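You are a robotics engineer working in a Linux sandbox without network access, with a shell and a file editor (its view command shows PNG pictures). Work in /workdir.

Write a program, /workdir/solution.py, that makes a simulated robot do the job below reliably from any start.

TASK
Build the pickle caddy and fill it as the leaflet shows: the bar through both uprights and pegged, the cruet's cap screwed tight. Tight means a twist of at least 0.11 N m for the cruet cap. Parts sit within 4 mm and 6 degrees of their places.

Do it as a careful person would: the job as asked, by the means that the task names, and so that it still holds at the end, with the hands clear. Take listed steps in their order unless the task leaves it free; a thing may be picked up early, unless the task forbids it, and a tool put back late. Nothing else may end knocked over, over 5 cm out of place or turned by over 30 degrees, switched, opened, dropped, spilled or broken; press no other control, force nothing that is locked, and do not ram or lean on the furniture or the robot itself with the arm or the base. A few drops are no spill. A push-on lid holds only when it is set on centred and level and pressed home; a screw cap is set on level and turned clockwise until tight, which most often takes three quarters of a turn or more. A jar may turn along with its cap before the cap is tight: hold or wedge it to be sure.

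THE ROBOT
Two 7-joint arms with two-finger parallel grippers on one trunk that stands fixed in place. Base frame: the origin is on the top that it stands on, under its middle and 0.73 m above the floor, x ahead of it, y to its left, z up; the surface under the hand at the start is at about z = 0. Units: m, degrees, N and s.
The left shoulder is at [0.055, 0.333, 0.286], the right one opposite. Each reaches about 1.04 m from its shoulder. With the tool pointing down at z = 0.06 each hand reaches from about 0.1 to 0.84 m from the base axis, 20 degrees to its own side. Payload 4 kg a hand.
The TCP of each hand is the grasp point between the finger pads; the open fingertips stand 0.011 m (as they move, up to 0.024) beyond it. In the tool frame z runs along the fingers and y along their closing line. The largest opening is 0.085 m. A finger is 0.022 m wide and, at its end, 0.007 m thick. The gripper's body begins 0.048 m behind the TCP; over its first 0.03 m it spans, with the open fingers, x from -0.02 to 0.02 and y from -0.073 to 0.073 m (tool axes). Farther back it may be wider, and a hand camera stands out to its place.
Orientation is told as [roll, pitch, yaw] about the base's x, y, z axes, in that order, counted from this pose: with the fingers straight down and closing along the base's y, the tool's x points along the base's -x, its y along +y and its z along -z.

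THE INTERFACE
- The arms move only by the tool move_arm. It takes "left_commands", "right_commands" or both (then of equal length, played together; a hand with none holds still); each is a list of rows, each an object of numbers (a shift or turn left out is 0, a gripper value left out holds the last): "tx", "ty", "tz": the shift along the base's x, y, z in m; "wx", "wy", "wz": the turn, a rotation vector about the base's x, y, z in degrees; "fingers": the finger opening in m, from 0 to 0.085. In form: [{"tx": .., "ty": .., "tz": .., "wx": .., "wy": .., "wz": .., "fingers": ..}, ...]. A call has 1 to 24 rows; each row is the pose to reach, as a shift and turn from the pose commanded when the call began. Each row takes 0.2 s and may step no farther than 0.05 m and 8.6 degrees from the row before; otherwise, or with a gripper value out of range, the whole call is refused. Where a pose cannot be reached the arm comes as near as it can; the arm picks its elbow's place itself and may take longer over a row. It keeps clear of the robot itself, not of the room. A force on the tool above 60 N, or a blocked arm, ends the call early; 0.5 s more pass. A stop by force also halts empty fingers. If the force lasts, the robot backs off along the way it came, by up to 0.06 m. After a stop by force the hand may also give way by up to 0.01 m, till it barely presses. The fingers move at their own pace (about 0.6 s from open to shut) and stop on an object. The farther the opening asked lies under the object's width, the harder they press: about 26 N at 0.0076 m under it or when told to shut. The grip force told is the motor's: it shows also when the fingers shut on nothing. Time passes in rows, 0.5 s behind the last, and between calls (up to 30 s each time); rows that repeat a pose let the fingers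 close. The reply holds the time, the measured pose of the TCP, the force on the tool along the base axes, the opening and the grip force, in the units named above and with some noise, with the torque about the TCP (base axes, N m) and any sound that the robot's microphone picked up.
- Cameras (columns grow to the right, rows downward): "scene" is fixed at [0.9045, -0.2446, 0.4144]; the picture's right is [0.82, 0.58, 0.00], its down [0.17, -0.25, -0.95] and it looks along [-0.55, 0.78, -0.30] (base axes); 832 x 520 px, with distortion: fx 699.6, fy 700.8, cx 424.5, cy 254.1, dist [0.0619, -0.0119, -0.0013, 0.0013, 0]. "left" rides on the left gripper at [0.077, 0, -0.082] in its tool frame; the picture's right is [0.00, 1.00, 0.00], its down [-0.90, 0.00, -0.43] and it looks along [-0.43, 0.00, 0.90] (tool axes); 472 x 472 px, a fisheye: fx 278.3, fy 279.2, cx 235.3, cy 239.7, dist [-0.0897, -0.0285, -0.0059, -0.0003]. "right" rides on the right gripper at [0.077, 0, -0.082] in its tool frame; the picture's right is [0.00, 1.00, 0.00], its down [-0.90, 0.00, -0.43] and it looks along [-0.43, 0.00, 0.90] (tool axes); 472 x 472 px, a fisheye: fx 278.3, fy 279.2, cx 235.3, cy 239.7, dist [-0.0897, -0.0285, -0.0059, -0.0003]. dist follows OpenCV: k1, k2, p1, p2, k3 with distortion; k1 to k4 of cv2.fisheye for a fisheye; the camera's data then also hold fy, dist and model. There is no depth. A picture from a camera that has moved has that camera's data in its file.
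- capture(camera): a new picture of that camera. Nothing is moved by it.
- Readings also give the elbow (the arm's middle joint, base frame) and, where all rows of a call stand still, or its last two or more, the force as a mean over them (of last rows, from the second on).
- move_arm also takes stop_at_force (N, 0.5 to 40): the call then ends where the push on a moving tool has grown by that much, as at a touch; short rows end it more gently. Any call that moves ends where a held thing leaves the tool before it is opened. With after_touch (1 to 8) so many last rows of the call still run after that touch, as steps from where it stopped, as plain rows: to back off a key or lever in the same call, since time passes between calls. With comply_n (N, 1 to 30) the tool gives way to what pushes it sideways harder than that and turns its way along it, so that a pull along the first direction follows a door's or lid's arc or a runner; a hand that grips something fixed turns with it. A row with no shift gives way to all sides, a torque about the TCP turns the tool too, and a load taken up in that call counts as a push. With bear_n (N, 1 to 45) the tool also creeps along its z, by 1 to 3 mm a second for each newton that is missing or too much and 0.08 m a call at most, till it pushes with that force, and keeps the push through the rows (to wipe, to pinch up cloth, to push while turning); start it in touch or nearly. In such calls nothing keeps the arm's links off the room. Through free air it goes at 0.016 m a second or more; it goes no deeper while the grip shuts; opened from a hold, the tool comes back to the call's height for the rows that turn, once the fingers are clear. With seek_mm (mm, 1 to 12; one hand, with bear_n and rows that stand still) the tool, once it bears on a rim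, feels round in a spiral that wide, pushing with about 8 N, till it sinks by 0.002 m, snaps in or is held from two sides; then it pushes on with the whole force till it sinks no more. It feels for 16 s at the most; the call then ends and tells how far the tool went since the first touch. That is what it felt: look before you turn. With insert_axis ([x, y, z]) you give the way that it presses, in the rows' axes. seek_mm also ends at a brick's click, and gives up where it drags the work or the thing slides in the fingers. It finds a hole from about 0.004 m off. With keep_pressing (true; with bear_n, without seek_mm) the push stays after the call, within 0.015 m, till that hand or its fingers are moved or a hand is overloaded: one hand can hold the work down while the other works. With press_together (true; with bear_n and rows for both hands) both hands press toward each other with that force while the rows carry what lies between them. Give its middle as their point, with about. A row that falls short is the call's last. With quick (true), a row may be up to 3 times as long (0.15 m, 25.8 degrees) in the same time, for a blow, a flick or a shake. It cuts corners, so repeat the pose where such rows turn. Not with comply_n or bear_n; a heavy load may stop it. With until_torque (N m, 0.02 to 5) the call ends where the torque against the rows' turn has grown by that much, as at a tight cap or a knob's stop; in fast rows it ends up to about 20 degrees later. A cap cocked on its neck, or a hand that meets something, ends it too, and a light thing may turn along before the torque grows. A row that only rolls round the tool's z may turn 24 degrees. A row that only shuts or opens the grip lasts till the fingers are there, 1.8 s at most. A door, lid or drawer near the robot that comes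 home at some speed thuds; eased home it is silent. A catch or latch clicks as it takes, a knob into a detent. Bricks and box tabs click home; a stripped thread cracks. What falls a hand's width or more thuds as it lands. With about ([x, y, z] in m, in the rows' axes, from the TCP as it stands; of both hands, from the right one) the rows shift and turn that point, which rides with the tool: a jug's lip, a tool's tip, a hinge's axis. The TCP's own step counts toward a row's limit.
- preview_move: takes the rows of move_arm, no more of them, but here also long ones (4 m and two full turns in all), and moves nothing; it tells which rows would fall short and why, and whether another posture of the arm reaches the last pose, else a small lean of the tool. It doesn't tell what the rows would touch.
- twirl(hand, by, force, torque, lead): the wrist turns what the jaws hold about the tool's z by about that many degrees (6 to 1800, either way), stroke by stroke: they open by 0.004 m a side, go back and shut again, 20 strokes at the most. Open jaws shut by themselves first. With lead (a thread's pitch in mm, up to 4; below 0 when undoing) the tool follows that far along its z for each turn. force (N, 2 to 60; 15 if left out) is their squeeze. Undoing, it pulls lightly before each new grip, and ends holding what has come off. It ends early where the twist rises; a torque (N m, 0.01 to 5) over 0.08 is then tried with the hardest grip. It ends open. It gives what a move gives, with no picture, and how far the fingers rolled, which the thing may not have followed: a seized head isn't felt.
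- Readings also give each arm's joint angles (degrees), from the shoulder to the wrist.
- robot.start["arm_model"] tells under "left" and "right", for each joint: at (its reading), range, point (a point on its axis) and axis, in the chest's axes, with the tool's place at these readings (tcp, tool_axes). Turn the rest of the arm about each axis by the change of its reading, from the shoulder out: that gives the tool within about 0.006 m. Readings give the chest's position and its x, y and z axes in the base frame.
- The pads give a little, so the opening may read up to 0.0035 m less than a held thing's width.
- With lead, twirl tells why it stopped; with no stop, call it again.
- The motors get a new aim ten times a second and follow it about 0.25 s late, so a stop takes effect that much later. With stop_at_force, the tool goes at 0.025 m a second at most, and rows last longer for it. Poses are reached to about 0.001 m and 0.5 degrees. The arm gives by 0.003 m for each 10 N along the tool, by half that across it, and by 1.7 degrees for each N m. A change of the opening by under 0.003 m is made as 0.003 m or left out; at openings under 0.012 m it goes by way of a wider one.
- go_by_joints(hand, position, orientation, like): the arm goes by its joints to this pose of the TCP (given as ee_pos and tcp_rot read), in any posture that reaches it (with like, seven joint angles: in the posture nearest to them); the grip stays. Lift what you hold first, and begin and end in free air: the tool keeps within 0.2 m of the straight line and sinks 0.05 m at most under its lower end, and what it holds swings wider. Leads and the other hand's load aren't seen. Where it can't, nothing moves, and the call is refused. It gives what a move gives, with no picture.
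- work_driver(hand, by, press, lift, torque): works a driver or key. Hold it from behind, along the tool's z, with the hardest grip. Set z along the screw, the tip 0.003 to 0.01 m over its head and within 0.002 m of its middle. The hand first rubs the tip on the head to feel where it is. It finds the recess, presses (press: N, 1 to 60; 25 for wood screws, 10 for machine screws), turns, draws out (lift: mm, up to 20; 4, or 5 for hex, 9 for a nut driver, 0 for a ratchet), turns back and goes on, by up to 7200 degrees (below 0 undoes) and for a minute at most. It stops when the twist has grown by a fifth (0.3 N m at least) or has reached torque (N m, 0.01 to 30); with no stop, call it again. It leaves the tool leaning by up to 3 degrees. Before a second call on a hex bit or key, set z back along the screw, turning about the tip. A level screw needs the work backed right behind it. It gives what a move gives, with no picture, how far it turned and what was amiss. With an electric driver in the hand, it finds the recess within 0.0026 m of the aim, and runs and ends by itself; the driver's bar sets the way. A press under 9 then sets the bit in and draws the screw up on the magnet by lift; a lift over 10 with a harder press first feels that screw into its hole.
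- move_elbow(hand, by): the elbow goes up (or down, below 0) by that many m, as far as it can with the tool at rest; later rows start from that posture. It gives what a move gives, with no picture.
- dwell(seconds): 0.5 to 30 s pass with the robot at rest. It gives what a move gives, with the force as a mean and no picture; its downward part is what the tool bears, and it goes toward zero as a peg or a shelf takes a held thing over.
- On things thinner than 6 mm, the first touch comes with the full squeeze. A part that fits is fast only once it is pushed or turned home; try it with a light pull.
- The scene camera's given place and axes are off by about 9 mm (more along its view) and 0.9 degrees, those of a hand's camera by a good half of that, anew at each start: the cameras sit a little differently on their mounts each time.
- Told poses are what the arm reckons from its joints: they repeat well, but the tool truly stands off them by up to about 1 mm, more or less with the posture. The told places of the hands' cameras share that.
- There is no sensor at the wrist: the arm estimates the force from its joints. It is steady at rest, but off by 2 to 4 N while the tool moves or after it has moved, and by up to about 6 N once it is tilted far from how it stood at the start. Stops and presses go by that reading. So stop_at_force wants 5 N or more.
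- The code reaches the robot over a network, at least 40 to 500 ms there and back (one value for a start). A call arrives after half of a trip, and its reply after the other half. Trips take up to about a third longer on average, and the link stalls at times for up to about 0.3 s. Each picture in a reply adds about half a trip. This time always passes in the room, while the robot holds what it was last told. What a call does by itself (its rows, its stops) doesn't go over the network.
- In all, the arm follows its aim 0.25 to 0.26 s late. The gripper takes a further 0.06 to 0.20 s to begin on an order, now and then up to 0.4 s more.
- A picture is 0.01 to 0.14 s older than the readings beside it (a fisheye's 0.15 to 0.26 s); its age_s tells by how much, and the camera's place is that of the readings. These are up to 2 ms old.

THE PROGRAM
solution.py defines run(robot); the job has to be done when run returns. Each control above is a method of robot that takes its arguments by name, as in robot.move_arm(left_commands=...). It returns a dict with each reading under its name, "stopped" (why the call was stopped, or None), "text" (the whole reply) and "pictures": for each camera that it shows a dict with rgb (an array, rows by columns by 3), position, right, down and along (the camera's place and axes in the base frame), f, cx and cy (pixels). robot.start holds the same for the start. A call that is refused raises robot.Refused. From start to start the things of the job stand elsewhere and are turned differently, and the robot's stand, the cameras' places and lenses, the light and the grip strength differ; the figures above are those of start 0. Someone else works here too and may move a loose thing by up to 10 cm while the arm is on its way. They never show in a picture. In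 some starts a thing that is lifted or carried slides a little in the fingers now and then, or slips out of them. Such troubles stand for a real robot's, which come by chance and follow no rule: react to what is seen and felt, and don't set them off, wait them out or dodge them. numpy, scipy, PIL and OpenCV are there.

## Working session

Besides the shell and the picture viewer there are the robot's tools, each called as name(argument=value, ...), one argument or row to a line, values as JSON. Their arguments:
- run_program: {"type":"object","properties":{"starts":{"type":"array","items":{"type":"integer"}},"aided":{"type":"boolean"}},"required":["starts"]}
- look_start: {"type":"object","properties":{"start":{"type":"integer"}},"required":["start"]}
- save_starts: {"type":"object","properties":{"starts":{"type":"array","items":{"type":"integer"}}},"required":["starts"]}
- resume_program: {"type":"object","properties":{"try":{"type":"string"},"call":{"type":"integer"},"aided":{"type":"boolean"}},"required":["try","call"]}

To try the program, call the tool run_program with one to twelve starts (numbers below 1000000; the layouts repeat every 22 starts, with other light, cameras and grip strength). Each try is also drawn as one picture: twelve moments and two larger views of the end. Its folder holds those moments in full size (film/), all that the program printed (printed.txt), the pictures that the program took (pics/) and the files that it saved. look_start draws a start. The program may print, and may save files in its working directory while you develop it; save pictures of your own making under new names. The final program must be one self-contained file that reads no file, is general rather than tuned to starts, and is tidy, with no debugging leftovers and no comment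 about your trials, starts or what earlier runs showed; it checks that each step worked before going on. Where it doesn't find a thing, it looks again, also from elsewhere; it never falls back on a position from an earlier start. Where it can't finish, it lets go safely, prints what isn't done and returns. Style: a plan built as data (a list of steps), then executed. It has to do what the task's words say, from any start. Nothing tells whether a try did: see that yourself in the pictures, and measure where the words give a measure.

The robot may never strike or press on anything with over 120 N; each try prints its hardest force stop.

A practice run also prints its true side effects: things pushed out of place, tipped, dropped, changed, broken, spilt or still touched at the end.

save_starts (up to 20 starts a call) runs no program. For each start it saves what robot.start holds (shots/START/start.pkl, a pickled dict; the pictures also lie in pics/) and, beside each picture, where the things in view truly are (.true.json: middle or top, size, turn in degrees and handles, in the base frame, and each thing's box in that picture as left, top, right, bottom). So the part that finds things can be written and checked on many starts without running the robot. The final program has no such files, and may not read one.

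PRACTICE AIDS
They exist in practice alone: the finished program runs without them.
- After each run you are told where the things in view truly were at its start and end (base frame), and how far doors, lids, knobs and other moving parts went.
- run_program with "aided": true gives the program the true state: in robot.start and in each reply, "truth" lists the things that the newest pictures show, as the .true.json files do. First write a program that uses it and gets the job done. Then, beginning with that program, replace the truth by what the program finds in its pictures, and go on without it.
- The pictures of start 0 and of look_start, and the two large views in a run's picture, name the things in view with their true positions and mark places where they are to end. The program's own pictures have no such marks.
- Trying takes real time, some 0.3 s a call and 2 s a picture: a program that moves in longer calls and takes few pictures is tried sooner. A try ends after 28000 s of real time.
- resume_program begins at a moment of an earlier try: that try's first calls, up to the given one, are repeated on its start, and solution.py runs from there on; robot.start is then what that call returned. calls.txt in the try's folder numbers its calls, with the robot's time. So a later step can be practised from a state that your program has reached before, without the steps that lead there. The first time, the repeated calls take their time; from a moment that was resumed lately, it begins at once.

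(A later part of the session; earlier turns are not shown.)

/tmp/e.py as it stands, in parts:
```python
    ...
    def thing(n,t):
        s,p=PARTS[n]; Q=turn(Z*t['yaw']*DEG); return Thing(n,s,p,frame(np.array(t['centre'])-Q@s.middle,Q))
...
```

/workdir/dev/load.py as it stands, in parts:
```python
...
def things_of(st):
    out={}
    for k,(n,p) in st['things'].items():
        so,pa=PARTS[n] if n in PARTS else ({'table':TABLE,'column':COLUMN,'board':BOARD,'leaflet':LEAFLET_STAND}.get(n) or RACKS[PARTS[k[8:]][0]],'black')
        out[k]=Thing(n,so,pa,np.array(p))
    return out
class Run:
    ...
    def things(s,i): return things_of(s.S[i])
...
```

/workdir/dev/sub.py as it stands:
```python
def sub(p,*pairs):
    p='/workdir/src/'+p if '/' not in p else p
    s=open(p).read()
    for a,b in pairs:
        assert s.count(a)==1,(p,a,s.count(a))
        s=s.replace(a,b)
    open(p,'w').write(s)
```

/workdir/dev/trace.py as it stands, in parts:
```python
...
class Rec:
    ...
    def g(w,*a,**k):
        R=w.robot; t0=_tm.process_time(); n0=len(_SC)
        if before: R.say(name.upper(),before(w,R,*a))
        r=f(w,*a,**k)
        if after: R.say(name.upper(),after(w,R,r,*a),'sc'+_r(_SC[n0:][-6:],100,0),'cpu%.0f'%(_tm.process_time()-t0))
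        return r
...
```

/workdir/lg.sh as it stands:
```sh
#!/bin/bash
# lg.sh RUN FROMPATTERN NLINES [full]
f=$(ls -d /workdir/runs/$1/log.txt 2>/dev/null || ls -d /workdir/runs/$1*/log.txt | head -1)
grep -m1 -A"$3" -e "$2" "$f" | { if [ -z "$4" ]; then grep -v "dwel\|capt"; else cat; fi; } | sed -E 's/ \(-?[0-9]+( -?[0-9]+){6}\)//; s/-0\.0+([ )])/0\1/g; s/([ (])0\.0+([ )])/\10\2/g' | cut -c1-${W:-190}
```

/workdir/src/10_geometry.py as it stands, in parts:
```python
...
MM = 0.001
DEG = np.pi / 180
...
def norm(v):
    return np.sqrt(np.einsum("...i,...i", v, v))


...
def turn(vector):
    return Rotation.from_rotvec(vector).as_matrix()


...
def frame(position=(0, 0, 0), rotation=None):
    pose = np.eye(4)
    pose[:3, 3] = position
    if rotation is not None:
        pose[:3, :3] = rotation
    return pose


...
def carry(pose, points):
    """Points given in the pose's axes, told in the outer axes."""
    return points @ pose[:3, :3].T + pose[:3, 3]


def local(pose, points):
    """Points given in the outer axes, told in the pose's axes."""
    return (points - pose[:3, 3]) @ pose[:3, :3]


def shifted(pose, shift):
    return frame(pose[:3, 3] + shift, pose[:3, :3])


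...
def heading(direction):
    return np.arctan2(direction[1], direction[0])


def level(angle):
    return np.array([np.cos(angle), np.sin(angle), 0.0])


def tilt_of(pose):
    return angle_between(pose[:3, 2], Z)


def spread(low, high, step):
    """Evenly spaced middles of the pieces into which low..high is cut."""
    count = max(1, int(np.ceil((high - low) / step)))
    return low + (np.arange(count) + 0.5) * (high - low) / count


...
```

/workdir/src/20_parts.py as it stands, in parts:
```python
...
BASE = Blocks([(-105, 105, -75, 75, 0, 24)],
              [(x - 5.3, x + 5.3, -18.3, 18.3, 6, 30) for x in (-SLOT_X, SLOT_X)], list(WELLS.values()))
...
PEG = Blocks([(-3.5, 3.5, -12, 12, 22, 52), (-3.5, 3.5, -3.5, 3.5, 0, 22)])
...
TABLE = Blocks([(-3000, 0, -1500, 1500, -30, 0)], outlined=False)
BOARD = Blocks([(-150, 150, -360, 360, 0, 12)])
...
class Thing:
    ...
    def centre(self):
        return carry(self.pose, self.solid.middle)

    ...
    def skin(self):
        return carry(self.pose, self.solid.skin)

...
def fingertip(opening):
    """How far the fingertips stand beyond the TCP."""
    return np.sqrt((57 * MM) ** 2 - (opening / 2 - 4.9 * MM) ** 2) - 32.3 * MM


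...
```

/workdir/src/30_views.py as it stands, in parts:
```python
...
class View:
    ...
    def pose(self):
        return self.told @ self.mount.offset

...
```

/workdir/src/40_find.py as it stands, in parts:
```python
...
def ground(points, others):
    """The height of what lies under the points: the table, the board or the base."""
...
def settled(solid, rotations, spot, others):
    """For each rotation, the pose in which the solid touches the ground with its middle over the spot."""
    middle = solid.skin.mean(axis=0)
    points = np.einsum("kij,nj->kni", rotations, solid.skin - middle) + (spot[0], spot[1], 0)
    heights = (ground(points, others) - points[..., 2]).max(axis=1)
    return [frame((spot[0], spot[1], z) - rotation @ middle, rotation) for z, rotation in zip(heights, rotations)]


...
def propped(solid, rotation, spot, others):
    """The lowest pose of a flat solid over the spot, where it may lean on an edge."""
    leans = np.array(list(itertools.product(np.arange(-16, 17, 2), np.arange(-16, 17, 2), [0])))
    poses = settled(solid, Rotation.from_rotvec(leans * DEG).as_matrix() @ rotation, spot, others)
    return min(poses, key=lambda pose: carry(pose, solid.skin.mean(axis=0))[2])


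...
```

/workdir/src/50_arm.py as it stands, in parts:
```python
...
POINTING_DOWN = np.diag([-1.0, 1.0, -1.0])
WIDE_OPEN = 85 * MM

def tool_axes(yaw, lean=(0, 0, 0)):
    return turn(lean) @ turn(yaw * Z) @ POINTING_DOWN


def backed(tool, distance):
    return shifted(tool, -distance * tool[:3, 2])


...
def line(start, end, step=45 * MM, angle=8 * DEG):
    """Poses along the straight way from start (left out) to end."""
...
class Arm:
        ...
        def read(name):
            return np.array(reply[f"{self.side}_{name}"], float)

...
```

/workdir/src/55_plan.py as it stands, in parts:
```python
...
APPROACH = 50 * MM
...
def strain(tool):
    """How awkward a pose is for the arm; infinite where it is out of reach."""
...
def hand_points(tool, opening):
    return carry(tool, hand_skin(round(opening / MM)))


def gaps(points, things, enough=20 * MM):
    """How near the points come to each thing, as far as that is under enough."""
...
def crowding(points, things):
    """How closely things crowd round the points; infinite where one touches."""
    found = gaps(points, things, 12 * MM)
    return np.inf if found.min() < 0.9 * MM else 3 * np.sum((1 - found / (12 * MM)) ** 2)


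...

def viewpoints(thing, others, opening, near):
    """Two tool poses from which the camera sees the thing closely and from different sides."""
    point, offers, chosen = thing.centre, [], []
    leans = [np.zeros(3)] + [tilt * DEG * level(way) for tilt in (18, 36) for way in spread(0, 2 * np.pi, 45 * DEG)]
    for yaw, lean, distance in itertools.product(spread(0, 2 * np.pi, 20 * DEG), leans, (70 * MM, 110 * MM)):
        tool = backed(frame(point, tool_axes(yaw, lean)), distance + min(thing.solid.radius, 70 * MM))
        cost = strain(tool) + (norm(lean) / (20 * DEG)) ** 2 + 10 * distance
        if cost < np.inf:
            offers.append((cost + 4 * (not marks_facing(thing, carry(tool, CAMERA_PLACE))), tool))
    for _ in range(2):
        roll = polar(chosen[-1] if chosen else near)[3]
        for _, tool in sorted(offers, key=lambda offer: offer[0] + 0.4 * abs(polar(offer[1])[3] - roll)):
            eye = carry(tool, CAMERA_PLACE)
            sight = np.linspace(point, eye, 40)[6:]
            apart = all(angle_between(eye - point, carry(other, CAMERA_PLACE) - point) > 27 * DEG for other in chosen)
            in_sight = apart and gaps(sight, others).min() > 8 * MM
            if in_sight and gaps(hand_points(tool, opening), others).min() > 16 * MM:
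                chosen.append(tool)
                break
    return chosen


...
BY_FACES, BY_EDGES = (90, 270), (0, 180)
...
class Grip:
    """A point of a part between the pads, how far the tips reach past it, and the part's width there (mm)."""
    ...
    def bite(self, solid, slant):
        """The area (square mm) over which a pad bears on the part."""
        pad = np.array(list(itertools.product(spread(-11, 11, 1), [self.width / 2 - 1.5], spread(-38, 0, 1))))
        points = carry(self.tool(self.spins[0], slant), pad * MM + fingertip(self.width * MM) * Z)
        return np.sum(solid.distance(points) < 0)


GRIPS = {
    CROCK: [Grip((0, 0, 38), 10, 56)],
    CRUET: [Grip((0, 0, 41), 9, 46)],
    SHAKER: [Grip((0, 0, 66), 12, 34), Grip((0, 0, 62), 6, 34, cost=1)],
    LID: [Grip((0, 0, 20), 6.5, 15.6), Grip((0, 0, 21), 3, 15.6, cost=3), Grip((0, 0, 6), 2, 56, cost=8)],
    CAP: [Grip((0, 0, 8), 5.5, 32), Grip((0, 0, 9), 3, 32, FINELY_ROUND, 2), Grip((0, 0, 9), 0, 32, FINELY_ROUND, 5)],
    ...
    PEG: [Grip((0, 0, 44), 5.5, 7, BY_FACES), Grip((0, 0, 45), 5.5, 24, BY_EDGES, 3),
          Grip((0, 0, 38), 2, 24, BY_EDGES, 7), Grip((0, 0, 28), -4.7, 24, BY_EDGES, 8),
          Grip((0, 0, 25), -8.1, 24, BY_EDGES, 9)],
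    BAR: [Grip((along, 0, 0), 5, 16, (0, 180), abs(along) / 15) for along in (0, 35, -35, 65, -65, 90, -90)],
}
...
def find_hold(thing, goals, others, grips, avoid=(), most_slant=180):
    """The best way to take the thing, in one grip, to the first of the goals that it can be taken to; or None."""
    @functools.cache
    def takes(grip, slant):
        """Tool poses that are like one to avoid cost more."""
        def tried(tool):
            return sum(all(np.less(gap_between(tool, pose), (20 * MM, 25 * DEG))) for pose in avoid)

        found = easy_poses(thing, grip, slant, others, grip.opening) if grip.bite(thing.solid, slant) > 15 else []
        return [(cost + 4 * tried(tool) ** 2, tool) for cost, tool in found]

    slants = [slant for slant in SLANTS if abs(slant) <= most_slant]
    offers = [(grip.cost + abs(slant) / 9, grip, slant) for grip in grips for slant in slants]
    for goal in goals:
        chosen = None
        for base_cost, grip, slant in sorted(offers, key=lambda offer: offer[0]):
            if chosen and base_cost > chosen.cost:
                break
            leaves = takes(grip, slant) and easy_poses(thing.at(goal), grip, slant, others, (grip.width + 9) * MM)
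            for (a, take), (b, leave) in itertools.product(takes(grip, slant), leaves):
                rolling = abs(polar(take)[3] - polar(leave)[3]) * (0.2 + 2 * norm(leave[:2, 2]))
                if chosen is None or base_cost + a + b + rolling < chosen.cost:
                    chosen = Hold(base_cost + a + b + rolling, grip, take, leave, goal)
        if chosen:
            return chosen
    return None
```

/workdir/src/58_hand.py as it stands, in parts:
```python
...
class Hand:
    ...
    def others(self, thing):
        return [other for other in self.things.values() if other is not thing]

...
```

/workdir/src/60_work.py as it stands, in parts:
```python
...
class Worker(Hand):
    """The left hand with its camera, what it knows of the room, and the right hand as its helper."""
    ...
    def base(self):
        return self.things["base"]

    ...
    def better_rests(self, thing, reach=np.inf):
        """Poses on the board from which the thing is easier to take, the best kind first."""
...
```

```bash
cd /workdir; W=185 ./lg.sh 031_start71 "==== STEP peg 2" 150 | grep -v "^  #.* move [0-9]*  t" | head -90
```

```text
==== STEP peg 2 call 560 t1112
FIND_STRAYS set()
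SEE_BASE base (430.0 688.2 24.0) T0.0 err(0 0.2 0) trueT0 yawerr0.4 sc(81) cpu0
SEE_BAR bar (430.4 687.6 142.0) T0.0 err(-0.6 0.6 0) trueT0 yawerr0.4 seat(-0.6 -0.5 130.0) sc(71) cpu0
LOCATE 0.79 peg 2 (469.9 359.8 37.8) T0.2 err(-0.1 -0.2 -0.2) trueT0 yawerr-1.0 sc(81 79 11 23) cpu0
TAKE peg 2 cost2.1 grip[0, 0, 44] tilt0 roll5>54
  #577 move 9 stop_a=8 t1145 (469.5 359.8 74.2) (-0.3 -0.1 179.4) F(-0.1 -2.7 0.9) T(0.49 0.01 0.01) op24.8 
TAKE peg 2 (469.9 359.9 37.7) T0.2 err(-0.1 -0.1 -0.3) trueT0 yawerr-0.7 sc(90 83) cpu0
SEE_BASE base (429.9 688.1 24.0) T0.0 err(-0.1 0.1 0) trueT0 yawerr0.4 sc(92) cpu0
SEE_LOAD True slide0.0 peg 2 (436.8 787.1 198.7) T0.5 err(-0.2 0.1 -0.3) trueT0 yawerr0.3 inhand(0 0 62.4)(0.1 -0.2 -57.3) sc(78) cpu0
SEE_BAR bar (430.3 687.6 142.0) T0.0 err(-0.7 0.6 0) trueT0 yawerr0.3 seat(-0.6 -0.4 130.0) sc(84) cpu0
  #583 move 4 stop_a=9 t1157 (436.9 787.3 215.3) (-0.3 0 176.4) F(0.8 -3.5 -0.1) T(0.65 0.23 -0.06) op6.7 
  #584 move 14 stop_a=7 t1159 (436.8 788.0 211.6) (-0.2 0.5 176.4) F(1.1 -3.6 0.5) T(0.59 0.28 -0.09) op6.7 ["stopped in row 7 (left hand): the force on the tool changed by as much as w
SEE_BASE base (430.2 688.1 24.0) T0.0 err(0.2 0.1 0) trueT0 yawerr0.3 sc(92) cpu0
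SEE_LOAD True slide0.0 peg 2 (436.3 786.0 183.9) T0.3 err(-0.7 0 -0.1) trueT0 yawerr0.3 inhand(-0.5 0.2 62.4)(0.1 -0.2 -57.3) sc(84) cpu0
SEE_BAR bar (430.5 687.6 142.0) T0.0 err(0.5 2.6 0) trueT0 yawerr0.3 seat(-0.6 -0.3 130.0) sc(77) cpu0
  #588 move 2 stop_a=9 t1164 (437.1 787.6 214.7) (-0.3 -0.2 176.4) F(0.6 -3.4 0.3) T(0.62 0.13 0.05) op6.7 
  #589 move 14 stop_a=7 t1166 (437.4 788.1 211.5) (-0.5 -0.1 176.5) F(1.1 -3.6 1.1) T(0.56 0.12 -0.06) op6.7 ["stopped in row 6 (left hand): the force on the tool changed by as much as 
SEE_BASE base (430.3 688.1 24.0) T0.0 err(0.3 0.1 0) trueT0 yawerr0.4 sc(91) cpu0
SEE_LOAD True slide0 peg 2 (437.2 786.5 183.9) T0.1 err(-0.8 -0.5 -0.1) trueT0 yawerr-0.2 inhand(-0.2 0.2 62.4)(0.1 -0.2 -57.3) sc(85) cpu0
SEE_BAR bar (430.4 687.5 142.0) T0.0 err(0.4 2.5 0) trueT0 yawerr0.3 seat(-0.6 -0.2 130.0) sc(74) cpu0
  #593 move 2 stop_a=9 t1172 (439.0 787.2 215.3) (0.1 -0.2 176.4) F(0.7 -2.1 0.5) T(0.25 0.09 0) op6.7 
  #594 move 14 stop_a=7 t1174 (438.9 788.4 211.8) (0 -0.1 176.4) F(1.0 -2.8 1.1) T(0.41 0.28 0) op6.7 ["stopped in row 6 (left hand): the force on the tool changed by as much as was ask
SEE_BASE base (430.2 688.0 24.0) T0.0 err(0.2 0 0.0) trueT0 yawerr0.4 sc(90) cpu0
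SEE_LOAD True slide0.0 peg 2 (438.7 785.8 183.2) T0.2 err(-0.3 -0.2 0.2) trueT0 yawerr0.4 inhand(-0.2 0.4 62.4)(0.1 -0.2 -57.3) sc(81) cpu0
SEE_BAR bar (430.3 687.5 142.0) T0.0 err(0.3 2.5 0) trueT0 yawerr0.2 seat(-0.6 -0.1 130.0) sc(77) cpu0
  #598 move 2 stop_a=9 t1179 (434.7 787.5 215.4) (-0.2 0.2 176.5) F(0.4 -2.8 0.2) T(0.45 0.15 -0.12) op6.7 
  #599 move 14 stop_a=7 t1181 (435.4 788.0 211.7) (-0.3 -0.1 176.5) F(0.2 -3.1 1.0) T(0.48 0.06 -0.05) op6.7 ["stopped in row 6 (left hand): the force on the tool changed by as much as 
SEE_BASE base (430.2 688.2 24.0) T0.0 err(0.2 0.2 0) trueT0 yawerr0.4 sc(91) cpu0
SEE_LOAD True slide0.0 peg 2 (434.5 787.1 183.6) T0.3 err(-1.5 0.1 -0.4) trueT0 yawerr-0.1 inhand(-0.3 0.4 62.4)(0.1 -0.2 -57.3) sc(81) cpu0
SEE_BAR bar (430.3 687.6 142.0) T0.0 err(0.3 2.6 0) trueT0 yawerr0.0 seat(-0.6 0 130.0) sc(80) cpu0
  #603 move 2 stop_a=9 t1186 (437.2 785.5 214.9) (-0.2 -0.2 176.0) F(0.1 -2.5 -0.1) T(0.44 0.06 -0.07) op6.7 
  #604 move 14 stop_a=7 t1188 (437.9 786.9 211.7) (-0.3 0.5 176.4) F(-0.1 -2.7 1.2) T(0.39 0.11 -0.02) op6.7 ["stopped in row 6 (left hand): the force on the tool changed by as much as 
SEE_BASE base (430.0 688.2 24.0) T0.0 err(0 0.2 0) trueT0 yawerr0.4 sc(91) cpu0
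SEE_LOAD True slide0.0 peg 2 (436.9 784.8 183.3) T0.2 err(-1.1 -0.2 -0.7) trueT0 yawerr0.3 inhand(-0.4 0.4 62.4)(0.1 -0.2 -57.3) sc(84) cpu0
SEE_BAR bar (430.3 687.6 142.0) T0.0 err(0.3 2.6 0) trueT0 yawerr0.2 seat(-0.6 -0.3 130.0) sc(77) cpu0
  #608 move 2 stop_a=9 t1193 (437.1 789.2 215.9) (-0.4 -0.2 175.9) F(1.2 -2.7 -0.2) T(0.48 0.25 0.06) op6.7 
  #609 move 14 stop_a=7 t1196 (437.7 789.4 211.5) (-0.4 -0.2 175.9) F(0.6 -1.5 0.4) T(0.38 0.12 0) op6.7 ["stopped in row 7 (left hand): the force on the tool changed by as much as was 
SEE_BASE base (430.2 688.1 24.0) T0.0 err(-0.8 0.1 0) trueT0 yawerr0.5 sc(92) cpu0
SEE_LOAD True slide0.0 peg 2 (437.3 788.0 183.4) T0.2 err(-0.7 0 -0.6) trueT0 yawerr0.3 inhand(-0.4 0.2 62.4)(0.1 -0.2 -57.3) sc(82) cpu0
SEE_BAR bar (430.4 687.6 142.0) T0.0 err(0.4 1.6 0) trueT0 yawerr0.2 seat(-0.6 -0.2 130.0) sc(77) cpu0
  #613 move 2 stop_a=9 t1201 (441.1 787.4 215.6) (0 0.1 176.4) F(-0.3 -1.0 -0.4) T(0.26 0.02 0.01) op6.7 
  #614 move 14 stop_a=7 t1203 (441.0 788.0 211.6) (-0.2 0.2 176.4) F(-0.3 -2.0 1.1) T(0.47 0 0.00) op6.7 ["stopped in row 6 (left hand): the force on the tool changed by as much as was 
SEE_BASE base (430.3 688.4 24.0) T0.0 err(-0.7 0.4 0) trueT0 yawerr0.3 sc(88) cpu0
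SEE_LOAD True slide0.0 peg 2 (440.0 786.5 184.8) T0.2 err(-1.0 -0.5 -0.2) trueT0 yawerr0 inhand(0 0.2 62.4)(0.1 -0.2 -57.3) sc(84) cpu0
SEE_BAR bar (430.5 687.8 142.0) T0.0 err(-0.5 1.8 0) trueT0 yawerr0.1 seat(-0.6 -0.2 130.0) sc(80) cpu0
  #618 move 2 stop_a=9 t1209 (433.9 788.2 214.7) (-0.3 -0.1 176.1) F(-0.2 -1.8 -0.9) T(0.43 -0.03 0) op6.7 
  #619 move 14 stop_a=7 t1211 (434.1 789.2 211.6) (-0.3 -0.1 176.1) F(-0.1 -1.0 1.5) T(0.21 -0.01 0) op6.7 ["stopped in row 6 (left hand): the force on the tool changed by as much as wa
!!!! TROUBLE the peg 2 did not go into its seat
RECOVER 
SEE_LOAD True slide0 peg 2 (469.6 360.1 62.5) T0.3 err(-1.4 0.1 -0.5) trueT0 yawerr-0.6 inhand(-0.3 0.2 62.4)(0.1 -0.2 -57.3) sc(81) cpu0
  #626 move 14 stop_a=7 t1225 (470.3 359.8 74.1) (-0.3 -0.2 179.5) F(1.1 -1.4 0.7) T(0.29 0.22 0.01) op6.7 ["stopped in row 14 (left hand): the force on the tool changed by as much as w
FIND_STRAYS set()
SEE_BASE base (430.1 688.2 24.0) T0.0 err(-0.9 0.2 0) trueT0 yawerr0.4 sc(93) cpu0
SEE_BAR bar (430.2 686.9 142.0) T0.0 err(-0.8 -0.1 0) trueT0 yawerr0.1 seat(-1.3 -0.2 130.0) sc(81) cpu0
LOCATE 0.80 peg 2 (470.4 360.1 38.3) T0.4 err(-0.6 0.1 0.3) trueT0 yawerr-0.4 sc(81 80 27 11) cpu0
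TAKE peg 2 cost2.1 grip[0, 0, 44] tilt0 roll4>54
  #645 move 8 stop_a=8 t1263 (470.4 359.6 75.4) (-0.2 0.1 179.3) F(-0.1 -2.0 0.3) T(0.41 0.05 0.05) op24.8 
TAKE peg 2 (470.5 360.1 38.4) T0.5 err(-0.5 0.1 0.4) trueT0 yawerr-0.6 sc(93 85) cpu0
SEE_BASE base (430.0 687.9 24.0) T0.0 err(-1.0 -0.1 0) trueT0 yawerr0.4 sc(92) cpu0
SEE_LOAD True slide0.0 peg 2 (437.1 787.2 197.4) T0.4 err(0.1 0.2 0.4) trueT0 yawerr0.1 inhand(-0.3 0 63.4)(0.3 0.2 -57.3) sc(71) cpu0
SEE_BAR bar (430.3 686.6 142.0) T0.0 err(-0.7 -0.4 0) trueT0 yawerr0.2 seat(-1.3 -0.3 130.0) sc(82) cpu0
  #651 move 4 stop_a=9 t1275 (437.1 786.3 216.2) (0 -0.1 176.0) F(1.3 -1.6 0.8) T(0.30 0.24 0.01) op6.7 
  #652 move 14 stop_a=7 t1277 (437.1 786.6 211.9) (0.4 0.3 175.9) F(0.9 -2.2 1.1) T(0.42 0.19 -0.08) op6.7 ["stopped in row 6 (left hand): the force on the tool changed by as much as wa
SEE_BASE base (430.1 688.2 24.0) T0.0 err(-0.9 0.2 0) trueT0 yawerr0.4 sc(91) cpu0
SEE_LOAD True slide0 peg 2 (436.6 785.9 184.0) T0.2 err(-0.4 -0.1 0) trueT0 yawerr0.1 inhand(-0.6 -0.1 63.4)(0.3 0.2 -57.3) sc(78) cpu0
SEE_BAR bar (430.2 686.9 142.0) T0.0 err(0.2 -0.1 0) trueT0 yawerr0.0 seat(-1.3 -0.2 130.0) sc(83) cpu0
  #656 move 2 stop_a=9 t1282 (437.6 787.2 216.1) (-0.1 0 176.0) F(1.0 -1.7 -0.4) T(0.27 0.18 -0.04) op6.7 
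  #657 move 14 stop_a=7 t1286 (437.4 786.9 191.4) (0.3 0.3 175.9) F(-0.1 -1.9 2.8) T(0.28 0.15 -0.03) op6.7 
INSERT height 0 sc(92 71 82 91 78 83) cpu1
SEE_BASE base (430.1 688.1 24.0) T0.0 err(-0.9 0.1 0) trueT0 yawerr0.4 sc(92) cpu0
IS_SEATED True peg 2 (437.2 786.5 154.0) T0.0 err(-0.8 -0.5 0) trueT0 yawerr0.0 sc(81) cpu0
==== DONE peg 2 t1291
```

```bash
cd /workdir/dev; export OMP_NUM_THREADS=1 OPENBLAS_NUM_THREADS=1; cp -r ../src ../src_031; python3 - <<'EOF'
from sub import sub
sub('55_plan.py',
('''    leans = [np.zeros(3)] + [tilt * DEG * level(way) for tilt in (18, 36) for way in spread(0, 2 * np.pi, 45 * DEG)]
    for yaw, lean, distance in itertools.product(spread(0, 2 * np.pi, 20 * DEG), leans, (70 * MM, 110 * MM)):
''','''    for yaw, lean, distance in itertools.product(spread(0, 2 * np.pi, 20 * DEG), leans(18, 36), (70 * MM, 110 * MM)):
'''),
('''def viewpoints(''','''def leans(*tilts):
    """No lean, and leans to all sides by those angles (degrees)."""
    return [np.zeros(3)] + [tilt * DEG * level(way) for tilt in tilts for way in spread(0, 2 * np.pi, 45 * DEG)]


def viewpoints('''),
('''        if chosen:
            return chosen
    return None
''','''        if chosen:
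            return chosen
    return None


def roomy_shifts(thing, others):
    """Level shifts that bring the thing to more room without touching anything, the most useful first."""
    def room(shift):
        return gaps(thing.skin + shift, [other for other in others if other.solid not in (BOARD, TABLE)], 0.07).min()

    lifted, table, offers = thing.skin + 2 * MM * Z, next(other for other in others if other.solid is TABLE), []
    least = min(gaps(lifted, others).min(), MM) - 0.3 * MM
    for way, length in itertools.product(spread(0, 2 * np.pi, 15 * DEG), (30 * MM, 55 * MM, 80 * MM)):
        shift, swept = length * level(way), np.vstack([lifted + along * level(way) for along in spread(0, length, 0.006)])
        on_table = (thing.centre + shift)[0] < max(table.pose[0, 3] - 35 * MM, thing.centre[0])
        if on_table and gaps(swept, others).min() > least:
            offers.append((room(shift) - 0.1 * length, shift))
    return [shift for _, shift in sorted(offers, key=lambda offer: -offer[0])]


def find_drag(thing, others):
    """A pose of the shut hand with its tips on top of the thing, and a shift that drags it into the open; or None."""
    top = thing.skin[thing.skin[:, 2] > thing.skin[:, 2].max() - 2 * MM]
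    middle, tips, offers = top.mean(axis=0), np.array(list(itertools.product((-11, 11), (-7, 7), [0]))) * MM, []
    spots = [middle] + [0.3 * middle + 0.7 * top[np.argmax(top @ level(way))] for way in spread(0, 2 * np.pi, 90 * DEG)]
    for spot, yaw, lean in itertools.product(spots, spread(0, 2 * np.pi, 15 * DEG), leans(10, 20, 32)):
        axes = tool_axes(yaw, lean)
        tool = backed(frame(spot - min(tips @ axes.T, key=lambda tip: tip[2]) * (0.5, 0.5, 1), axes), fingertip(SHUT))
        cost = strain(tool) + strain(backed(tool, APPROACH)) + (norm(lean) / (20 * DEG)) ** 2 + 200 * norm(spot - middle)
        if cost < np.inf:
            cost += crowding(np.vstack([hand_points(backed(tool, back), SHUT) for back in (0, APPROACH)]), others)
            offers += [(cost, tool)] * bool(cost < np.inf)
    tools = [tool for _, tool in sorted(offers, key=lambda offer: offer[0])[:40]]
    for shift, tool in itertools.product(roomy_shifts(thing, others), tools):
        way = [shifted(tool, share * shift) for share in (0.1, 0.25, 0.5, 0.75, 1)] + [backed(shifted(tool, shift), APPROACH)]
        if all(strain(pose) + crowding(hand_points(pose, SHUT), others) < np.inf for pose in way):
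            return tool, shift
    return None
'''))
sub('50_arm.py',('WIDE_OPEN = 85 * MM','SHUT, WIDE_OPEN = 1 * MM, 85 * MM'))
EOF
cat > t36.py <<'EOF'
"""peg hold feasibility round the full caddy"""
from load import *
run=sys.argv[1]; R=Run(run); key=[k for k in R.S if isinstance(k,tuple) and k[1]=='peg 1'][0]; T=things_of(R.S[key])
w=Worker.__new__(Worker); w.things=T; w.failed_takes=[]; w.seats={}; w.load=None
peg=T['peg 1']; base=T['base']; rng=np.random.default_rng(1)
def can():
    return find_hold(peg,list(w.better_rests(peg))[:2],w.others(peg),GRIPS[PEG])
def chain():
    out=[]
    for k in range(4):
        if can(): return out+['ok']
        t0=time.time(); d=find_drag(peg,w.others(peg))
        if not d: return out+['--']
        out.append('drag%s lean%.0f %.1fs'%(np.round(d[1][:2]*1e3),180-tilt_of(d[0])/DEG,time.time()-t0))
        peg.pose=propped(PEG,turn(heading(peg.pose[:3,2])*Z)@turn(90*DEG*Y),carry(peg.pose,PEG.skin.mean(axis=0))+d[1],w.others(peg))
    return out+['loop']
if run=='031_start62':
    peg.pose=R.things(563)['peg 1'].pose; print('actual',chain())
n=0; res=[]
while n<int(sys.argv[2]):
    spot=carry(base.pose,np.r_[rng.uniform(-1,1,2)*(0.150,0.120),0]); rot=turn(rng.uniform(0,6.28)*Z)@turn(90*DEG*Y)
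    oth=w.others(peg); pose=settled(PEG,np.array([rot]),spot,oth)[0]; sk=carry(pose,PEG.skin); g=ground(sk,oth)
    if gaps(sk,[o for o in oth if o.solid not in (BOARD,BASE,TABLE)]).min()<0.5*MM: continue
    if ground(spot[None],oth)[0]<g.max(): continue
    peg.pose=pose; n+=1; s='%s head %d world %s'%(np.round(local(base.pose,peg.centre)*1e3),round(heading(base.pose[:3,:3].T@pose[:3,2])/DEG),np.round(peg.centre*1e3))
    c=chain(); res.append((len(c)-1,c[-1]))
    if c!=['ok']: print(s,c,flush=True)
print({k:res.count(k) for k in set(res)})
EOF
timeout 560 python3 t36.py 031_start62 60
```

```text
actual ['drag[10. 79.] lean20 29.1s', 'ok']
[  1. 111.   4.] head -42 world [298. 642.  15.] ['drag[-63. -49.] lean10 27.1s', 'ok']
[133. -48.   4.] head 58 world [446. 785.  15.] ['drag[33. 44.] lean20 27.4s', 'ok']
[-141.   57.    3.] head 100 world [361. 504.  15.] ['drag[-74. -31.] lean20 23.5s', 'drag[-28.  11.] lean10 15.9s', 'drag[-11.  28.] lean10 13.1s', 'drag[-4. 30.] lean10 14.5s', 'loop']
[-54.  69.  28.] head 15 world [343. 590.  40.] ['drag[-79. -10.] lean10 31.1s', 'ok']
[-86. -57.  27.] head 176 world [471. 568.  40.] ['drag[ 10. -79.] lean20 27.8s', 'ok']
[139.  51.   4.] head 101 world [347. 784.  15.] ['drag[-74.  31.] lean10 26.7s', 'ok']
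[-139.    4.    3.] head 71 world [414. 510.  15.] ['drag[ 63. -49.] lean20 24.5s', 'drag[  4. -30.] lean0 27.0s', 'ok']
[ 6.  2. 28.] head 177 world [405. 655.  40.] ['--']
[ 89. -73.  28.] head -165 world [475. 743.  40.] ['drag[-10.  79.] lean10 26.4s', 'ok']
[ -65. -121.   -9.] head 138 world [533. 592.   4.] ['drag[-10. -79.] lean0 26.3s', 'ok']
[-141.   44.    3.] head -123 world [374. 505.  15.] ['drag[-79. -10.] lean20 29.4s', 'ok']
[101.  90.   4.] head 143 world [310. 743.  15.] ['drag[-49.  63.] lean0 28.5s', 'ok']
[-79.  66.  27.] head -18 world [348. 565.  40.] ['drag[-79. -10.] lean10 36.1s', 'ok']
```

```bash
cd /workdir/dev; export OMP_NUM_THREADS=1 OPENBLAS_NUM_THREADS=1; python3 - <<'EOF'
import re
p='/workdir/src/55_plan.py'; s=open(p).read()
i=s.index('def roomy_shifts')
s=s[:i]+'''def roomy_shifts(thing, others):
    """Level shifts that bring the thing to more room without touching anything, the most useful first."""
    lifted, offers = thing.skin + 2 * MM * Z, []
    standing = [other for other in others if other.solid not in (BOARD, TABLE)]
    edge = next(other.pose[0, 3] for other in others if other.solid is TABLE)
    least = min(gaps(lifted, others).min(), MM) - 0.3 * MM
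    for way, length in itertools.product(map(level, spread(0, 2 * np.pi, 15 * DEG)), (30 * MM, 55 * MM, 80 * MM)):
        swept = np.vstack([lifted + along * way for along in spread(0, length, 6 * MM)])
        if thing.centre[0] + length * way[0] < max(edge - 35 * MM, thing.centre[0]) and gaps(swept, others).min() > least:
            offers.append((gaps(lifted + length * way, standing, 70 * MM).min() - 0.1 * length, length * way))
    return [shift for _, shift in sorted(offers, key=lambda offer: -offer[0])]


def find_drag(thing, others):
    """A pose of the shut hand with its tips on top of the thing, and a shift that drags it into the open; or None."""
    def free(tools):
        return all(crowding(hand_points(tool, SHUT), others) + strain(tool) < np.inf for tool in tools)

    def bearing(lean, spot, yaw):
        axes = tool_axes(yaw, lean)
        return backed(frame(spot + np.abs(axes[2, :2]) @ (11, 7) * MM * Z, axes), fingertip(SHUT))

    top = thing.skin[thing.skin[:, 2] > thing.skin[:, 2].max() - 2 * MM]
    spots = [top.mean(axis=0)] + [0.3 * top.mean(axis=0) + 0.7 * top[np.argmax(top @ way)] for way in (X, Y, -X, -Y)]
    tools = itertools.starmap(bearing, itertools.product(leans(12, 22, 32), spots, spread(0, 2 * np.pi, 20 * DEG)))
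    tools = list(itertools.islice((tool for tool in tools if free([tool, backed(tool, APPROACH)])), 30))
    tools.sort(key=lambda tool: crowding(hand_points(tool, SHUT), others) + strain(tool)
               + 200 * norm(carry(tool, fingertip(SHUT) * Z) - spots[0]))
    for shift, tool in itertools.product(roomy_shifts(thing, others), tools):
        way = line(tool, shifted(tool, shift), 12 * MM)
        if free([backed(way[-1], APPROACH)] + way):
            return tool, shift
    return None
'''
open(p,'w').write(s)
EOF
(timeout 560 python3 t36.py 031_start62 60 > /tmp/o1 &  timeout 560 python3 t36.py 031_start69 60 > /tmp/o2; wait); cat /tmp/o1; tail -30 /tmp/o2
```

```text
actual ['drag[10. 79.] lean12 1.7s', 'ok']
[  1. 111.   4.] head -42 world [298. 642.  15.] ['drag[-63. -49.] lean0 1.0s', 'ok']
[133. -48.   4.] head 58 world [446. 785.  15.] ['drag[33. 44.] lean12 1.3s', 'ok']
[-141.   57.    3.] head 100 world [361. 504.  15.] ['drag[-74. -31.] lean0 2.0s', 'drag[-28.  11.] lean0 1.1s', 'drag[-11.  28.] lean12 1.2s', 'drag[-4. 30.] lean0 0.8s', 'loop']
[-54.  69.  28.] head 15 world [343. 590.  40.] ['drag[-79. -10.] lean12 4.4s', 'ok']
[-86. -57.  27.] head 176 world [471. 568.  40.] ['drag[ 10. -79.] lean12 1.9s', 'ok']
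[139.  51.   4.] head 101 world [347. 784.  15.] ['drag[-74.  31.] lean12 2.4s', 'ok']
[-139.    4.    3.] head 71 world [414. 510.  15.] ['drag[ 63. -49.] lean22 5.8s', 'drag[  4. -30.] lean0 0.5s', 'ok']
[ 6.  2. 28.] head 177 world [405. 655.  40.] ['--']
[ 89. -73.  28.] head -165 world [475. 743.  40.] ['drag[-10.  79.] lean12 1.6s', 'ok']
[ -65. -121.   -9.] head 138 world [533. 592.   4.] ['drag[-10. -79.] lean0 0.7s', 'ok']
[-141.   44.    3.] head -123 world [374. 505.  15.] ['drag[-79. -10.] lean12 3.7s', 'ok']
[101.  90.   4.] head 143 world [310. 743.  15.] ['drag[-49.  63.] lean0 1.2s', 'ok']
[-79.  66.  27.] head -18 world [348. 565.  40.] ['drag[-79. -10.] lean12 6.4s', 'ok']
[ 103. -104.   -9.] head -157 world [504. 759.   4.] ['drag[-10.  79.] lean0 0.9s', '--']
[-2. 68. 28.] head 12 world [340. 643.  40.] ['drag[-79. -10.] lean12 5.3s', 'ok']
[136. -24.   4.] head 12 world [422. 786.  15.] ['drag[49. 63.] lean12 3.6s', 'ok']
[ -5. 113.   4.] head 9 world [296. 636.  15.] ['drag[-51.  21.] lean0 1.3s', 'ok']
[ 118. -117.   -9.] head 15 world [516. 775.   4.] ['drag[-10.  79.] lean0 0.6s', 'drag[ -4. -30.] lean0 0.4s', 'drag[-4. 30.] lean0 0.3s', '--']
[153. -56.   4.] head -149 world [452. 805.  15.] ['drag[24. 18.] lean0 1.0s', 'ok']
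[34. 71. 28.] head 133 world [335. 678.  40.] ['drag[-79. -10.] lean12 5.0s', 'ok']
[-139.  -76.   -9.] head -25 world [494. 516.   4.] ['drag[ -7. -55.] lean0 0.8s', '--']
[139.  69.   4.] head 148 world [329. 783.  15.] ['drag[-49.  63.] lean0 0.9s', 'ok']
[-60. -97.  -9.] head 172 world [509. 596.   4.] ['drag[-4. 30.] lean0 0.6s', 'drag[-4. 30.] lean0 1.1s', 'drag[-4. 30.] lean12 2.1s', 'drag[ -4. -30.] lean0 2.2s', 'loop']
[126.  32.   4.] head -52 world [367. 772.  15.] ['drag[-74.  31.] lean22 7.5s', 'ok']
[94. 71. 28.] head -125 world [330. 738.  40.] ['drag[-79. -10.] lean0 3.8s', 'ok']
[  74. -102.   -9.] head -34 world [505. 730.   4.] ['drag[-10.  79.] lean0 0.8s', '--']
[143.  -9.   4.] head -153 world [406. 792.  15.] ['drag[-74.  31.] lean12 3.9s', 'ok']
[-132.  -31.    3.] head 108 world [448. 519.  15.] ['drag[ 33. -44.] lean12 2.4s', 'ok']
[135.  33.   4.] head 116 world [366. 782.  15.] ['drag[-74.  31.] lean12 4.5s', 'ok']
[ -38. -108.   -9.] head 136 world [519. 619.   4.] ['drag[-4. 30.] lean0 0.8s', 'drag[-4. 30.] lean0 0.8s', 'drag[-4. 30.] lean0 0.9s', 'drag[ -4. -30.] lean0 0.7s', 'loop']
[ 77. -89.  -9.] head -164 world [491. 732.   4.] ['--']
[-92. -65.  27.] head 84 world [479. 562.  40.] ['drag[-10. -79.] lean12 1.5s', 'drag[ 11. -28.] lean0 0.9s', 'ok']
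[-89.  67.  27.] head 6 world [348. 555.  40.] ['drag[-79. -10.] lean12 5.9s', 'ok']
[ 103. -106.   -9.] head -156 world [507. 759.   4.] ['drag[-10.  79.] lean0 0.8s', 'drag[ -4. -30.] lean0 0.5s', '--']
[ 96. 100.   4.] head 145 world [302. 738.  15.] ['drag[-49.  63.] lean0 0.7s', 'ok']
[134.  78.   4.] head -102 world [320. 777.  15.] ['drag[-49.  63.] lean0 0.8s', 'ok']
[143. -23.   4.] head 14 world [421. 793.  15.] ['drag[51. 21.] lean12 2.9s', 'ok']
[-105.  -56.   27.] head 57 world [472. 549.  40.] ['drag[ 10. -79.] lean12 2.0s', 'ok']
[-6. 70. 28.] head 137 world [339. 638.  40.] ['drag[-79. -10.] lean12 4.1s', 'ok']
[-103.  102.    3.] head -38 world [314. 539.  15.] ['drag[-74.  31.] lean0 0.6s', 'ok']
[-104.   50.   27.] head 48 world [365. 542.  40.] ['drag[-63. -49.] lean12 5.5s', 'ok']
[-67. 111.   4.] head 1 world [302. 574.  15.] ['drag[-51.  21.] lean0 0.8s', 'ok']
[ 68. 111.   4.] head -180 world [292. 708.  15.] ['drag[-51.  21.] lean0 0.8s', 'ok']
{(1, 'ok'): 31, (4, 'loop'): 3, (1, '--'): 3, (0, 'ok'): 17, (2, 'ok'): 2, (0, '--'): 2, (2, '--'): 1, (3, '--'): 1}
[-145.  -59.    3.] head 149 world [217. 532.  15.] ['drag[ 10. -79.] lean22 6.6s', 'drag[ -4. -30.] lean12 1.5s', 'drag[30.  4.] lean22 4.2s', 'drag[-11. -28.] lean12 3.0s', 'loop']
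[-128.  -55.    3.] head -88 world [234. 537.  15.] ['drag[-31. -74.] lean32 13.4s', 'drag[ 11. -28.] lean22 5.4s', 'drag[ -4. -30.] lean22 5.4s', 'drag[30.  4.] lean22 4.2s', 'loop']
[141.  69.  -8.] head -78 world [496. 675.   4.] ['drag[-10.  79.] lean0 0.8s', '--']
[ -6. -71.  27.] head 45 world [357. 527.  40.] ['drag[-31. -74.] lean12 0.8s', 'ok']
[ 2. 65. 28.] head 103 world [358. 664.  40.] ['drag[-31.  74.] lean12 3.0s', 'ok']
[140. -27.  -8.] head 103 world [500. 579.   4.] ['drag[ -4. -30.] lean12 2.0s', 'drag[ -4. -30.] lean12 1.6s', '--']
[34. 76. 28.] head -136 world [389. 676.  40.] ['drag[49. 63.] lean12 1.8s', 'ok']
[-138.  -72.    3.] head -120 world [225. 519.  15.] ['drag[ 31. -74.] lean12 4.1s', 'drag[-11. -28.] lean12 2.1s', 'drag[30.  4.] lean12 1.8s', 'drag[-30.  -4.] lean12 1.9s', 'loop']
[-138.  -81.    3.] head 66 world [226. 510.  15.] ['drag[ 31. -74.] lean12 3.7s', 'drag[-18. -24.] lean12 2.9s', 'drag[30.  4.] lean12 1.9s', 'drag[-30.   4.] lean12 1.5s', 'loop']
[138.  74.  -8.] head -121 world [493. 680.   4.] ['--']
[100. 105.   4.] head 5 world [453. 709.  15.] ['drag[-4. 30.] lean0 0.6s', 'ok']
[ -37. -117.    3.] head 26 world [328. 480.  15.] ['drag[-33. -44.] lean0 2.3s', 'ok']
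[  95. -107.    4.] head 30 world [459. 497.  15.] ['drag[ 21. -51.] lean0 0.7s', '--']
[140.  58.  -8.] head 119 world [496. 664.   4.] ['--']
[90. 71. 28.] head -34 world [445. 674.  40.] ['drag[31. 74.] lean12 2.1s', 'ok']
[  75. -107.    4.] head 57 world [439. 496.  15.] ['drag[ 33. -44.] lean0 1.1s', 'ok']
[-132. -111.    3.] head 73 world [233. 481.  15.] ['drag[ 10. -79.] lean12 4.4s', 'drag[30.  4.] lean12 1.2s', 'drag[-28.  11.] lean12 1.8s', 'drag[  4. -30.] lean12 6.7s', 'loop']
[-139. -105.    3.] head 26 world [225. 487.  15.] ['drag[ 10. -79.] lean12 2.7s', 'ok']
[-69.  22.  27.] head -73 world [289. 617.  40.] ['--']
[-88. -62.  27.] head 175 world [275. 532.  40.] ['drag[-10. -79.] lean12 3.2s', 'drag[-24. -18.] lean12 1.9s', 'drag[  4. -30.] lean12 2.5s', 'drag[24. 18.] lean12 0.9s', 'loop']
[ 96. 104.   4.] head -124 world [449. 708.  15.] ['drag[21. 51.] lean0 0.8s', 'ok']
[-25. -90.   3.] head -16 world [339. 508.  15.] ['drag[-49. -63.] lean12 2.0s', 'ok']
[147. -26.  -8.] head 105 world [507. 581.   4.] ['drag[ -4. -30.] lean12 1.7s', 'drag[-10. -79.] lean12 1.2s', '--']
[-67. 108.   3.] head -17 world [286. 703.  15.] ['drag[-31.  74.] lean0 0.6s', 'ok']
[65. 88.  4.] head 15 world [419. 690.  15.] ['drag[49. 63.] lean12 1.4s', 'ok']
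[-100.  -56.   27.] head 148 world [262. 538.  40.] ['drag[-49. -63.] lean12 4.5s', 'drag[  7. -55.] lean12 3.0s', 'drag[30.  4.] lean22 4.6s', 'drag[ -4. -30.] lean12 3.6s', 'loop']
[ 13. 103.   4.] head -2 world [366. 702.  15.] ['drag[-4. 30.] lean0 0.7s', 'ok']
[62. 57. 28.] head -73 world [418. 659.  40.] ['drag[10. 79.] lean12 6.7s', 'ok']
[-144.  -47.    3.] head -82 world [217. 544.  15.] ['drag[-10. -79.] lean22 6.9s', 'drag[ 11. -28.] lean12 2.1s', 'drag[ -4. -30.] lean22 3.3s', 'drag[30.  4.] lean22 2.7s', 'loop']
{(0, '--'): 4, (4, 'loop'): 9, (2, '--'): 2, (1, 'ok'): 17, (1, '--'): 2, (0, 'ok'): 25, (2, 'ok'): 1}
```

```bash
cd /workdir/dev; export OMP_NUM_THREADS=1 OPENBLAS_NUM_THREADS=1; cat > t37.py <<'EOF'
"""lying peg hold feasibility map in the open"""
from load import *
run=sys.argv[1]; R=Run(run); key=[k for k in R.S if isinstance(k,tuple) and k[1]=='peg 1'][0]; T=things_of(R.S[key])
w=Worker.__new__(Worker); w.things=T; w.failed_takes=[]; w.seats={}; w.load=None
peg=T['peg 1']
for k,t in T.items(): print(k,np.round(t.pose[:3,3]*1e3),end='; ')
print()
for p in eval(sys.argv[2]):
    out=[]
    for h in range(0,360,30):
        peg.pose=settled(PEG,np.array([turn(h*DEG*Z)@turn(90*DEG*Y)]),np.array(p)*MM,w.others(peg))[0]
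        rests=list(w.better_rests(peg))
        a=find_hold(peg,rests,w.others(peg),GRIPS[PEG])
        out.append('%d'%[r is a.goal for r in rests].index(True) if a else '--')
    print(p,' '.join('%3s'%o for o in out),flush=True)
EOF
(timeout 560 python3 t37.py 031_start62 "[(287,473),(259,484),(248,512),(220,600),(200,450),(515,850),(500,850),(530,850)]" > /tmp/o1 &  timeout 560 python3 t37.py 031_start69 "[(217,452),(240,420),(200,430),(200,700),(500,760),(520,760)]" > /tmp/o2; wait); cat /tmp/o1; tail -30 /tmp/o2
```

```text
table [518.   0.   0.]; column [ 55. 333.   0.]; right column [  55. -333.    0.]; board [325. 663.  -0.]; base [408. 649.  12.]; leaflet [146. 690.   0.]; upright 1 [414. 561.  18.]; rack of upright 1 [398. 862.  12.]; upright 2 [402. 737.  18.]; rack of upright 2 [392. 462.  12.]; bar [408. 647. 142.]; shaker [369. 682.  18.]; cruet [375. 610.  18.]; blue lid [440. 687.  64.]; blue crock [440. 687.  18.]; white crock [445. 616.  18.]; white lid [445. 616.  64.]; cap [375. 610.  80.]; peg 1 [428. 953.  12.]; rack of peg 1 [428. 953.  12.]; peg 2 [420. 373.  12.]; rack of peg 2 [420. 373.  12.]; 
(287, 473)   0   0   0   0   0  --  --  --  --  --   0   0
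(259, 484)   0  --   0   3   2  --  --  --  --  --   2   0
(248, 512)   0   0   0   0   2  --  --  --  --  --   2   0
(220, 600)   0   0   0   0   0   0   0   0   0   0   0   0
(200, 450)   0   0   0   3   2  --  --  --  --  --   2   0
(515, 850)   0   0   0   0  --   0   0   0  --   0   0   0
(500, 850)   0   0  --  --  --   0   0   0  --  --  --   0
(530, 850)   0   0   0   0   0   0   0   0   0   0   0   0
table [519.   0.   0.]; column [ 55. 333.   0.]; right column [  55. -333.    0.]; board [320. 601.  -0.]; base [359. 599.  12.]; leaflet [138. 676.   0.]; upright 1 [271. 594.  18.]; rack of upright 1 [389. 400.  12.]; upright 2 [447. 603.  18.]; rack of upright 2 [389. 801.  12.]; bar [360. 599. 142.]; shaker [393. 636.  18.]; cruet [321. 633.  18.]; blue lid [397. 566.  64.]; blue crock [397. 566.  18.]; white crock [325. 562.  18.]; white lid [325. 562.  64.]; cap [321. 633.  80.]; peg 1 [420. 891.  12.]; rack of peg 1 [420. 891.  12.]; peg 2 [420. 311.  12.]; rack of peg 2 [420. 311.  12.]; 
(217, 452)   0  --  --  --   0  --  --  --  --  --   0   0
(240, 420)   1   1  --  --   2  --  --  --  --  --   3   3
(200, 430)   0   0  --   0   1  --  --  --  --  --   0   0
(200, 700)   0   0   0   0   0   0   0   0   0   0   0   0
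(500, 760)   0   0  --  --  --  --   0  --  --  --   1   0
(520, 760)   0   0   0   0   0   0   0   0   0   0   0   0
```

```bash
cd /workdir/dev; export OMP_NUM_THREADS=1 OPENBLAS_NUM_THREADS=1; python3 - <<'EOF'
from sub import sub
sub('55_plan.py',
('''          Grip((0, 0, 38), 2, 24, BY_EDGES, 7), Grip((0, 0, 28), -4.7, 24, BY_EDGES, 8),
          Grip((0, 0, 25), -8.1, 24, BY_EDGES, 9)],
''','''          Grip((0, 0, 38), 2, 24, BY_EDGES, 7), Grip((0, 0, 38), -1.2, 24, BY_EDGES, 10),
          Grip((0, 0, 28), -4.7, 24, BY_EDGES, 8), Grip((0, 0, 46), -4.7, 24, BY_EDGES, 8),
          Grip((0, 0, 25), -8.1, 24, BY_EDGES, 9), Grip((0, 0, 49), -8.1, 24, BY_EDGES, 9)],
'''))
EOF
python3 - <<'EOF'
from load import *
for g in GRIPS[PEG][2:]:
    print(g.point,g.depth,[(s,int(g.bite(PEG,s)),round(hand_points(g.tool(0,s),0.024)[:,0].__mul__(1e3*-1).max(),1),round(hand_points(g.tool(0,s),0.024)[:,0].__mul__(1e3).max(),1)) for s in (45,57,72,90,105,120,135)])
EOF
(timeout 560 python3 t37.py 031_start62 "[(287,473),(259,484),(248,512),(200,450)]" > /tmp/o1 &  timeout 560 python3 t37.py 031_start69 "[(217,452),(240,420),(200,430),(200,330)]" > /tmp/o2; wait); tail -n +2 /tmp/o1; tail -n +2 /tmp/o2
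```

```text
(0, 0, 38) 2 [(45, 105, np.float64(9.2), np.float64(319.8)), (57, 116, np.float64(7.7), np.float64(361.7)), (72, 120, np.float64(5.3), np.float64(391.6)), (90, 132, np.float64(2.0), np.float64(392.3)), (105, 120, np.float64(4.8), np.float64(394.4)), (120, 117, np.float64(7.2), np.float64(369.7)), (135, 113, np.float64(9.2), np.float64(319.8))]
(0, 0, 38) -1.2 [(45, 83, np.float64(6.9), np.float64(322.1)), (57, 75, np.float64(5.0), np.float64(364.3)), (72, 57, np.float64(2.3), np.float64(394.6)), (90, 44, np.float64(-1.2), np.float64(395.5)), (105, 53, np.float64(1.7), np.float64(397.5)), (120, 72, np.float64(4.5), np.float64(372.5)), (135, 91, np.float64(6.9), np.float64(322.1))]
(0, 0, 28) -4.7 [(45, 65, np.float64(4.5), np.float64(324.5)), (57, 33, np.float64(2.0), np.float64(367.3)), (72, 9, np.float64(-1.1), np.float64(398.0)), (90, 0, np.float64(-4.7), np.float64(399.0)), (105, 0, np.float64(-1.7), np.float64(400.9)), (120, 2, np.float64(1.4), np.float64(375.5)), (135, 4, np.float64(4.5), np.float64(324.5))]
(0, 0, 46) -4.7 [(45, 4, np.float64(4.5), np.float64(324.5)), (57, 2, np.float64(2.0), np.float64(367.3)), (72, 0, np.float64(-1.1), np.float64(398.0)), (90, 0, np.float64(-4.7), np.float64(399.0)), (105, 6, np.float64(-1.7), np.float64(400.9)), (120, 28, np.float64(1.4), np.float64(375.5)), (135, 65, np.float64(4.5), np.float64(324.5))]
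(0, 0, 25) -8.1 [(45, 28, np.float64(2.1), np.float64(326.9)), (57, 8, np.float64(-0.8), np.float64(370.1)), (72, 0, np.float64(-4.3), np.float64(401.2)), (90, 0, np.float64(-8.1), np.float64(402.4)), (105, 0, np.float64(-5.0), np.float64(404.2)), (120, 0, np.float64(-1.5), np.float64(378.5)), (135, 0, np.float64(2.1), np.float64(326.9))]
(0, 0, 49) -8.1 [(45, 0, np.float64(2.1), np.float64(326.9)), (57, 0, np.float64(-0.8), np.float64(370.1)), (72, 0, np.float64(-4.3), np.float64(401.2)), (90, 0, np.float64(-8.1), np.float64(402.4)), (105, 0, np.float64(-5.0), np.float64(404.2)), (120, 4, np.float64(-1.5), np.float64(378.5)), (135, 28, np.float64(2.1), np.float64(326.9))]
(287, 473)   0   0   0   0   0   0   0   0   0   1   0   0
(259, 484)   0  --   0   1   0   0   0   0   0   1   1   0
(248, 512)   0   0   0   0   1   0   0   0   0   1   1   0
(200, 450)   0   0   0   1   2   0   0   0   0   1   2   0
(217, 452)   0   0   0   0   0   0   0   0   0   0   0   0
(240, 420)   0   1   1   1   2   0   0   1   1   1   2   0
(200, 430)   0   0   0   0   1   0   0   0   0   0   0   0
(200, 330)   0   1   2   2   0   0   0   1   2   2   0   0
```

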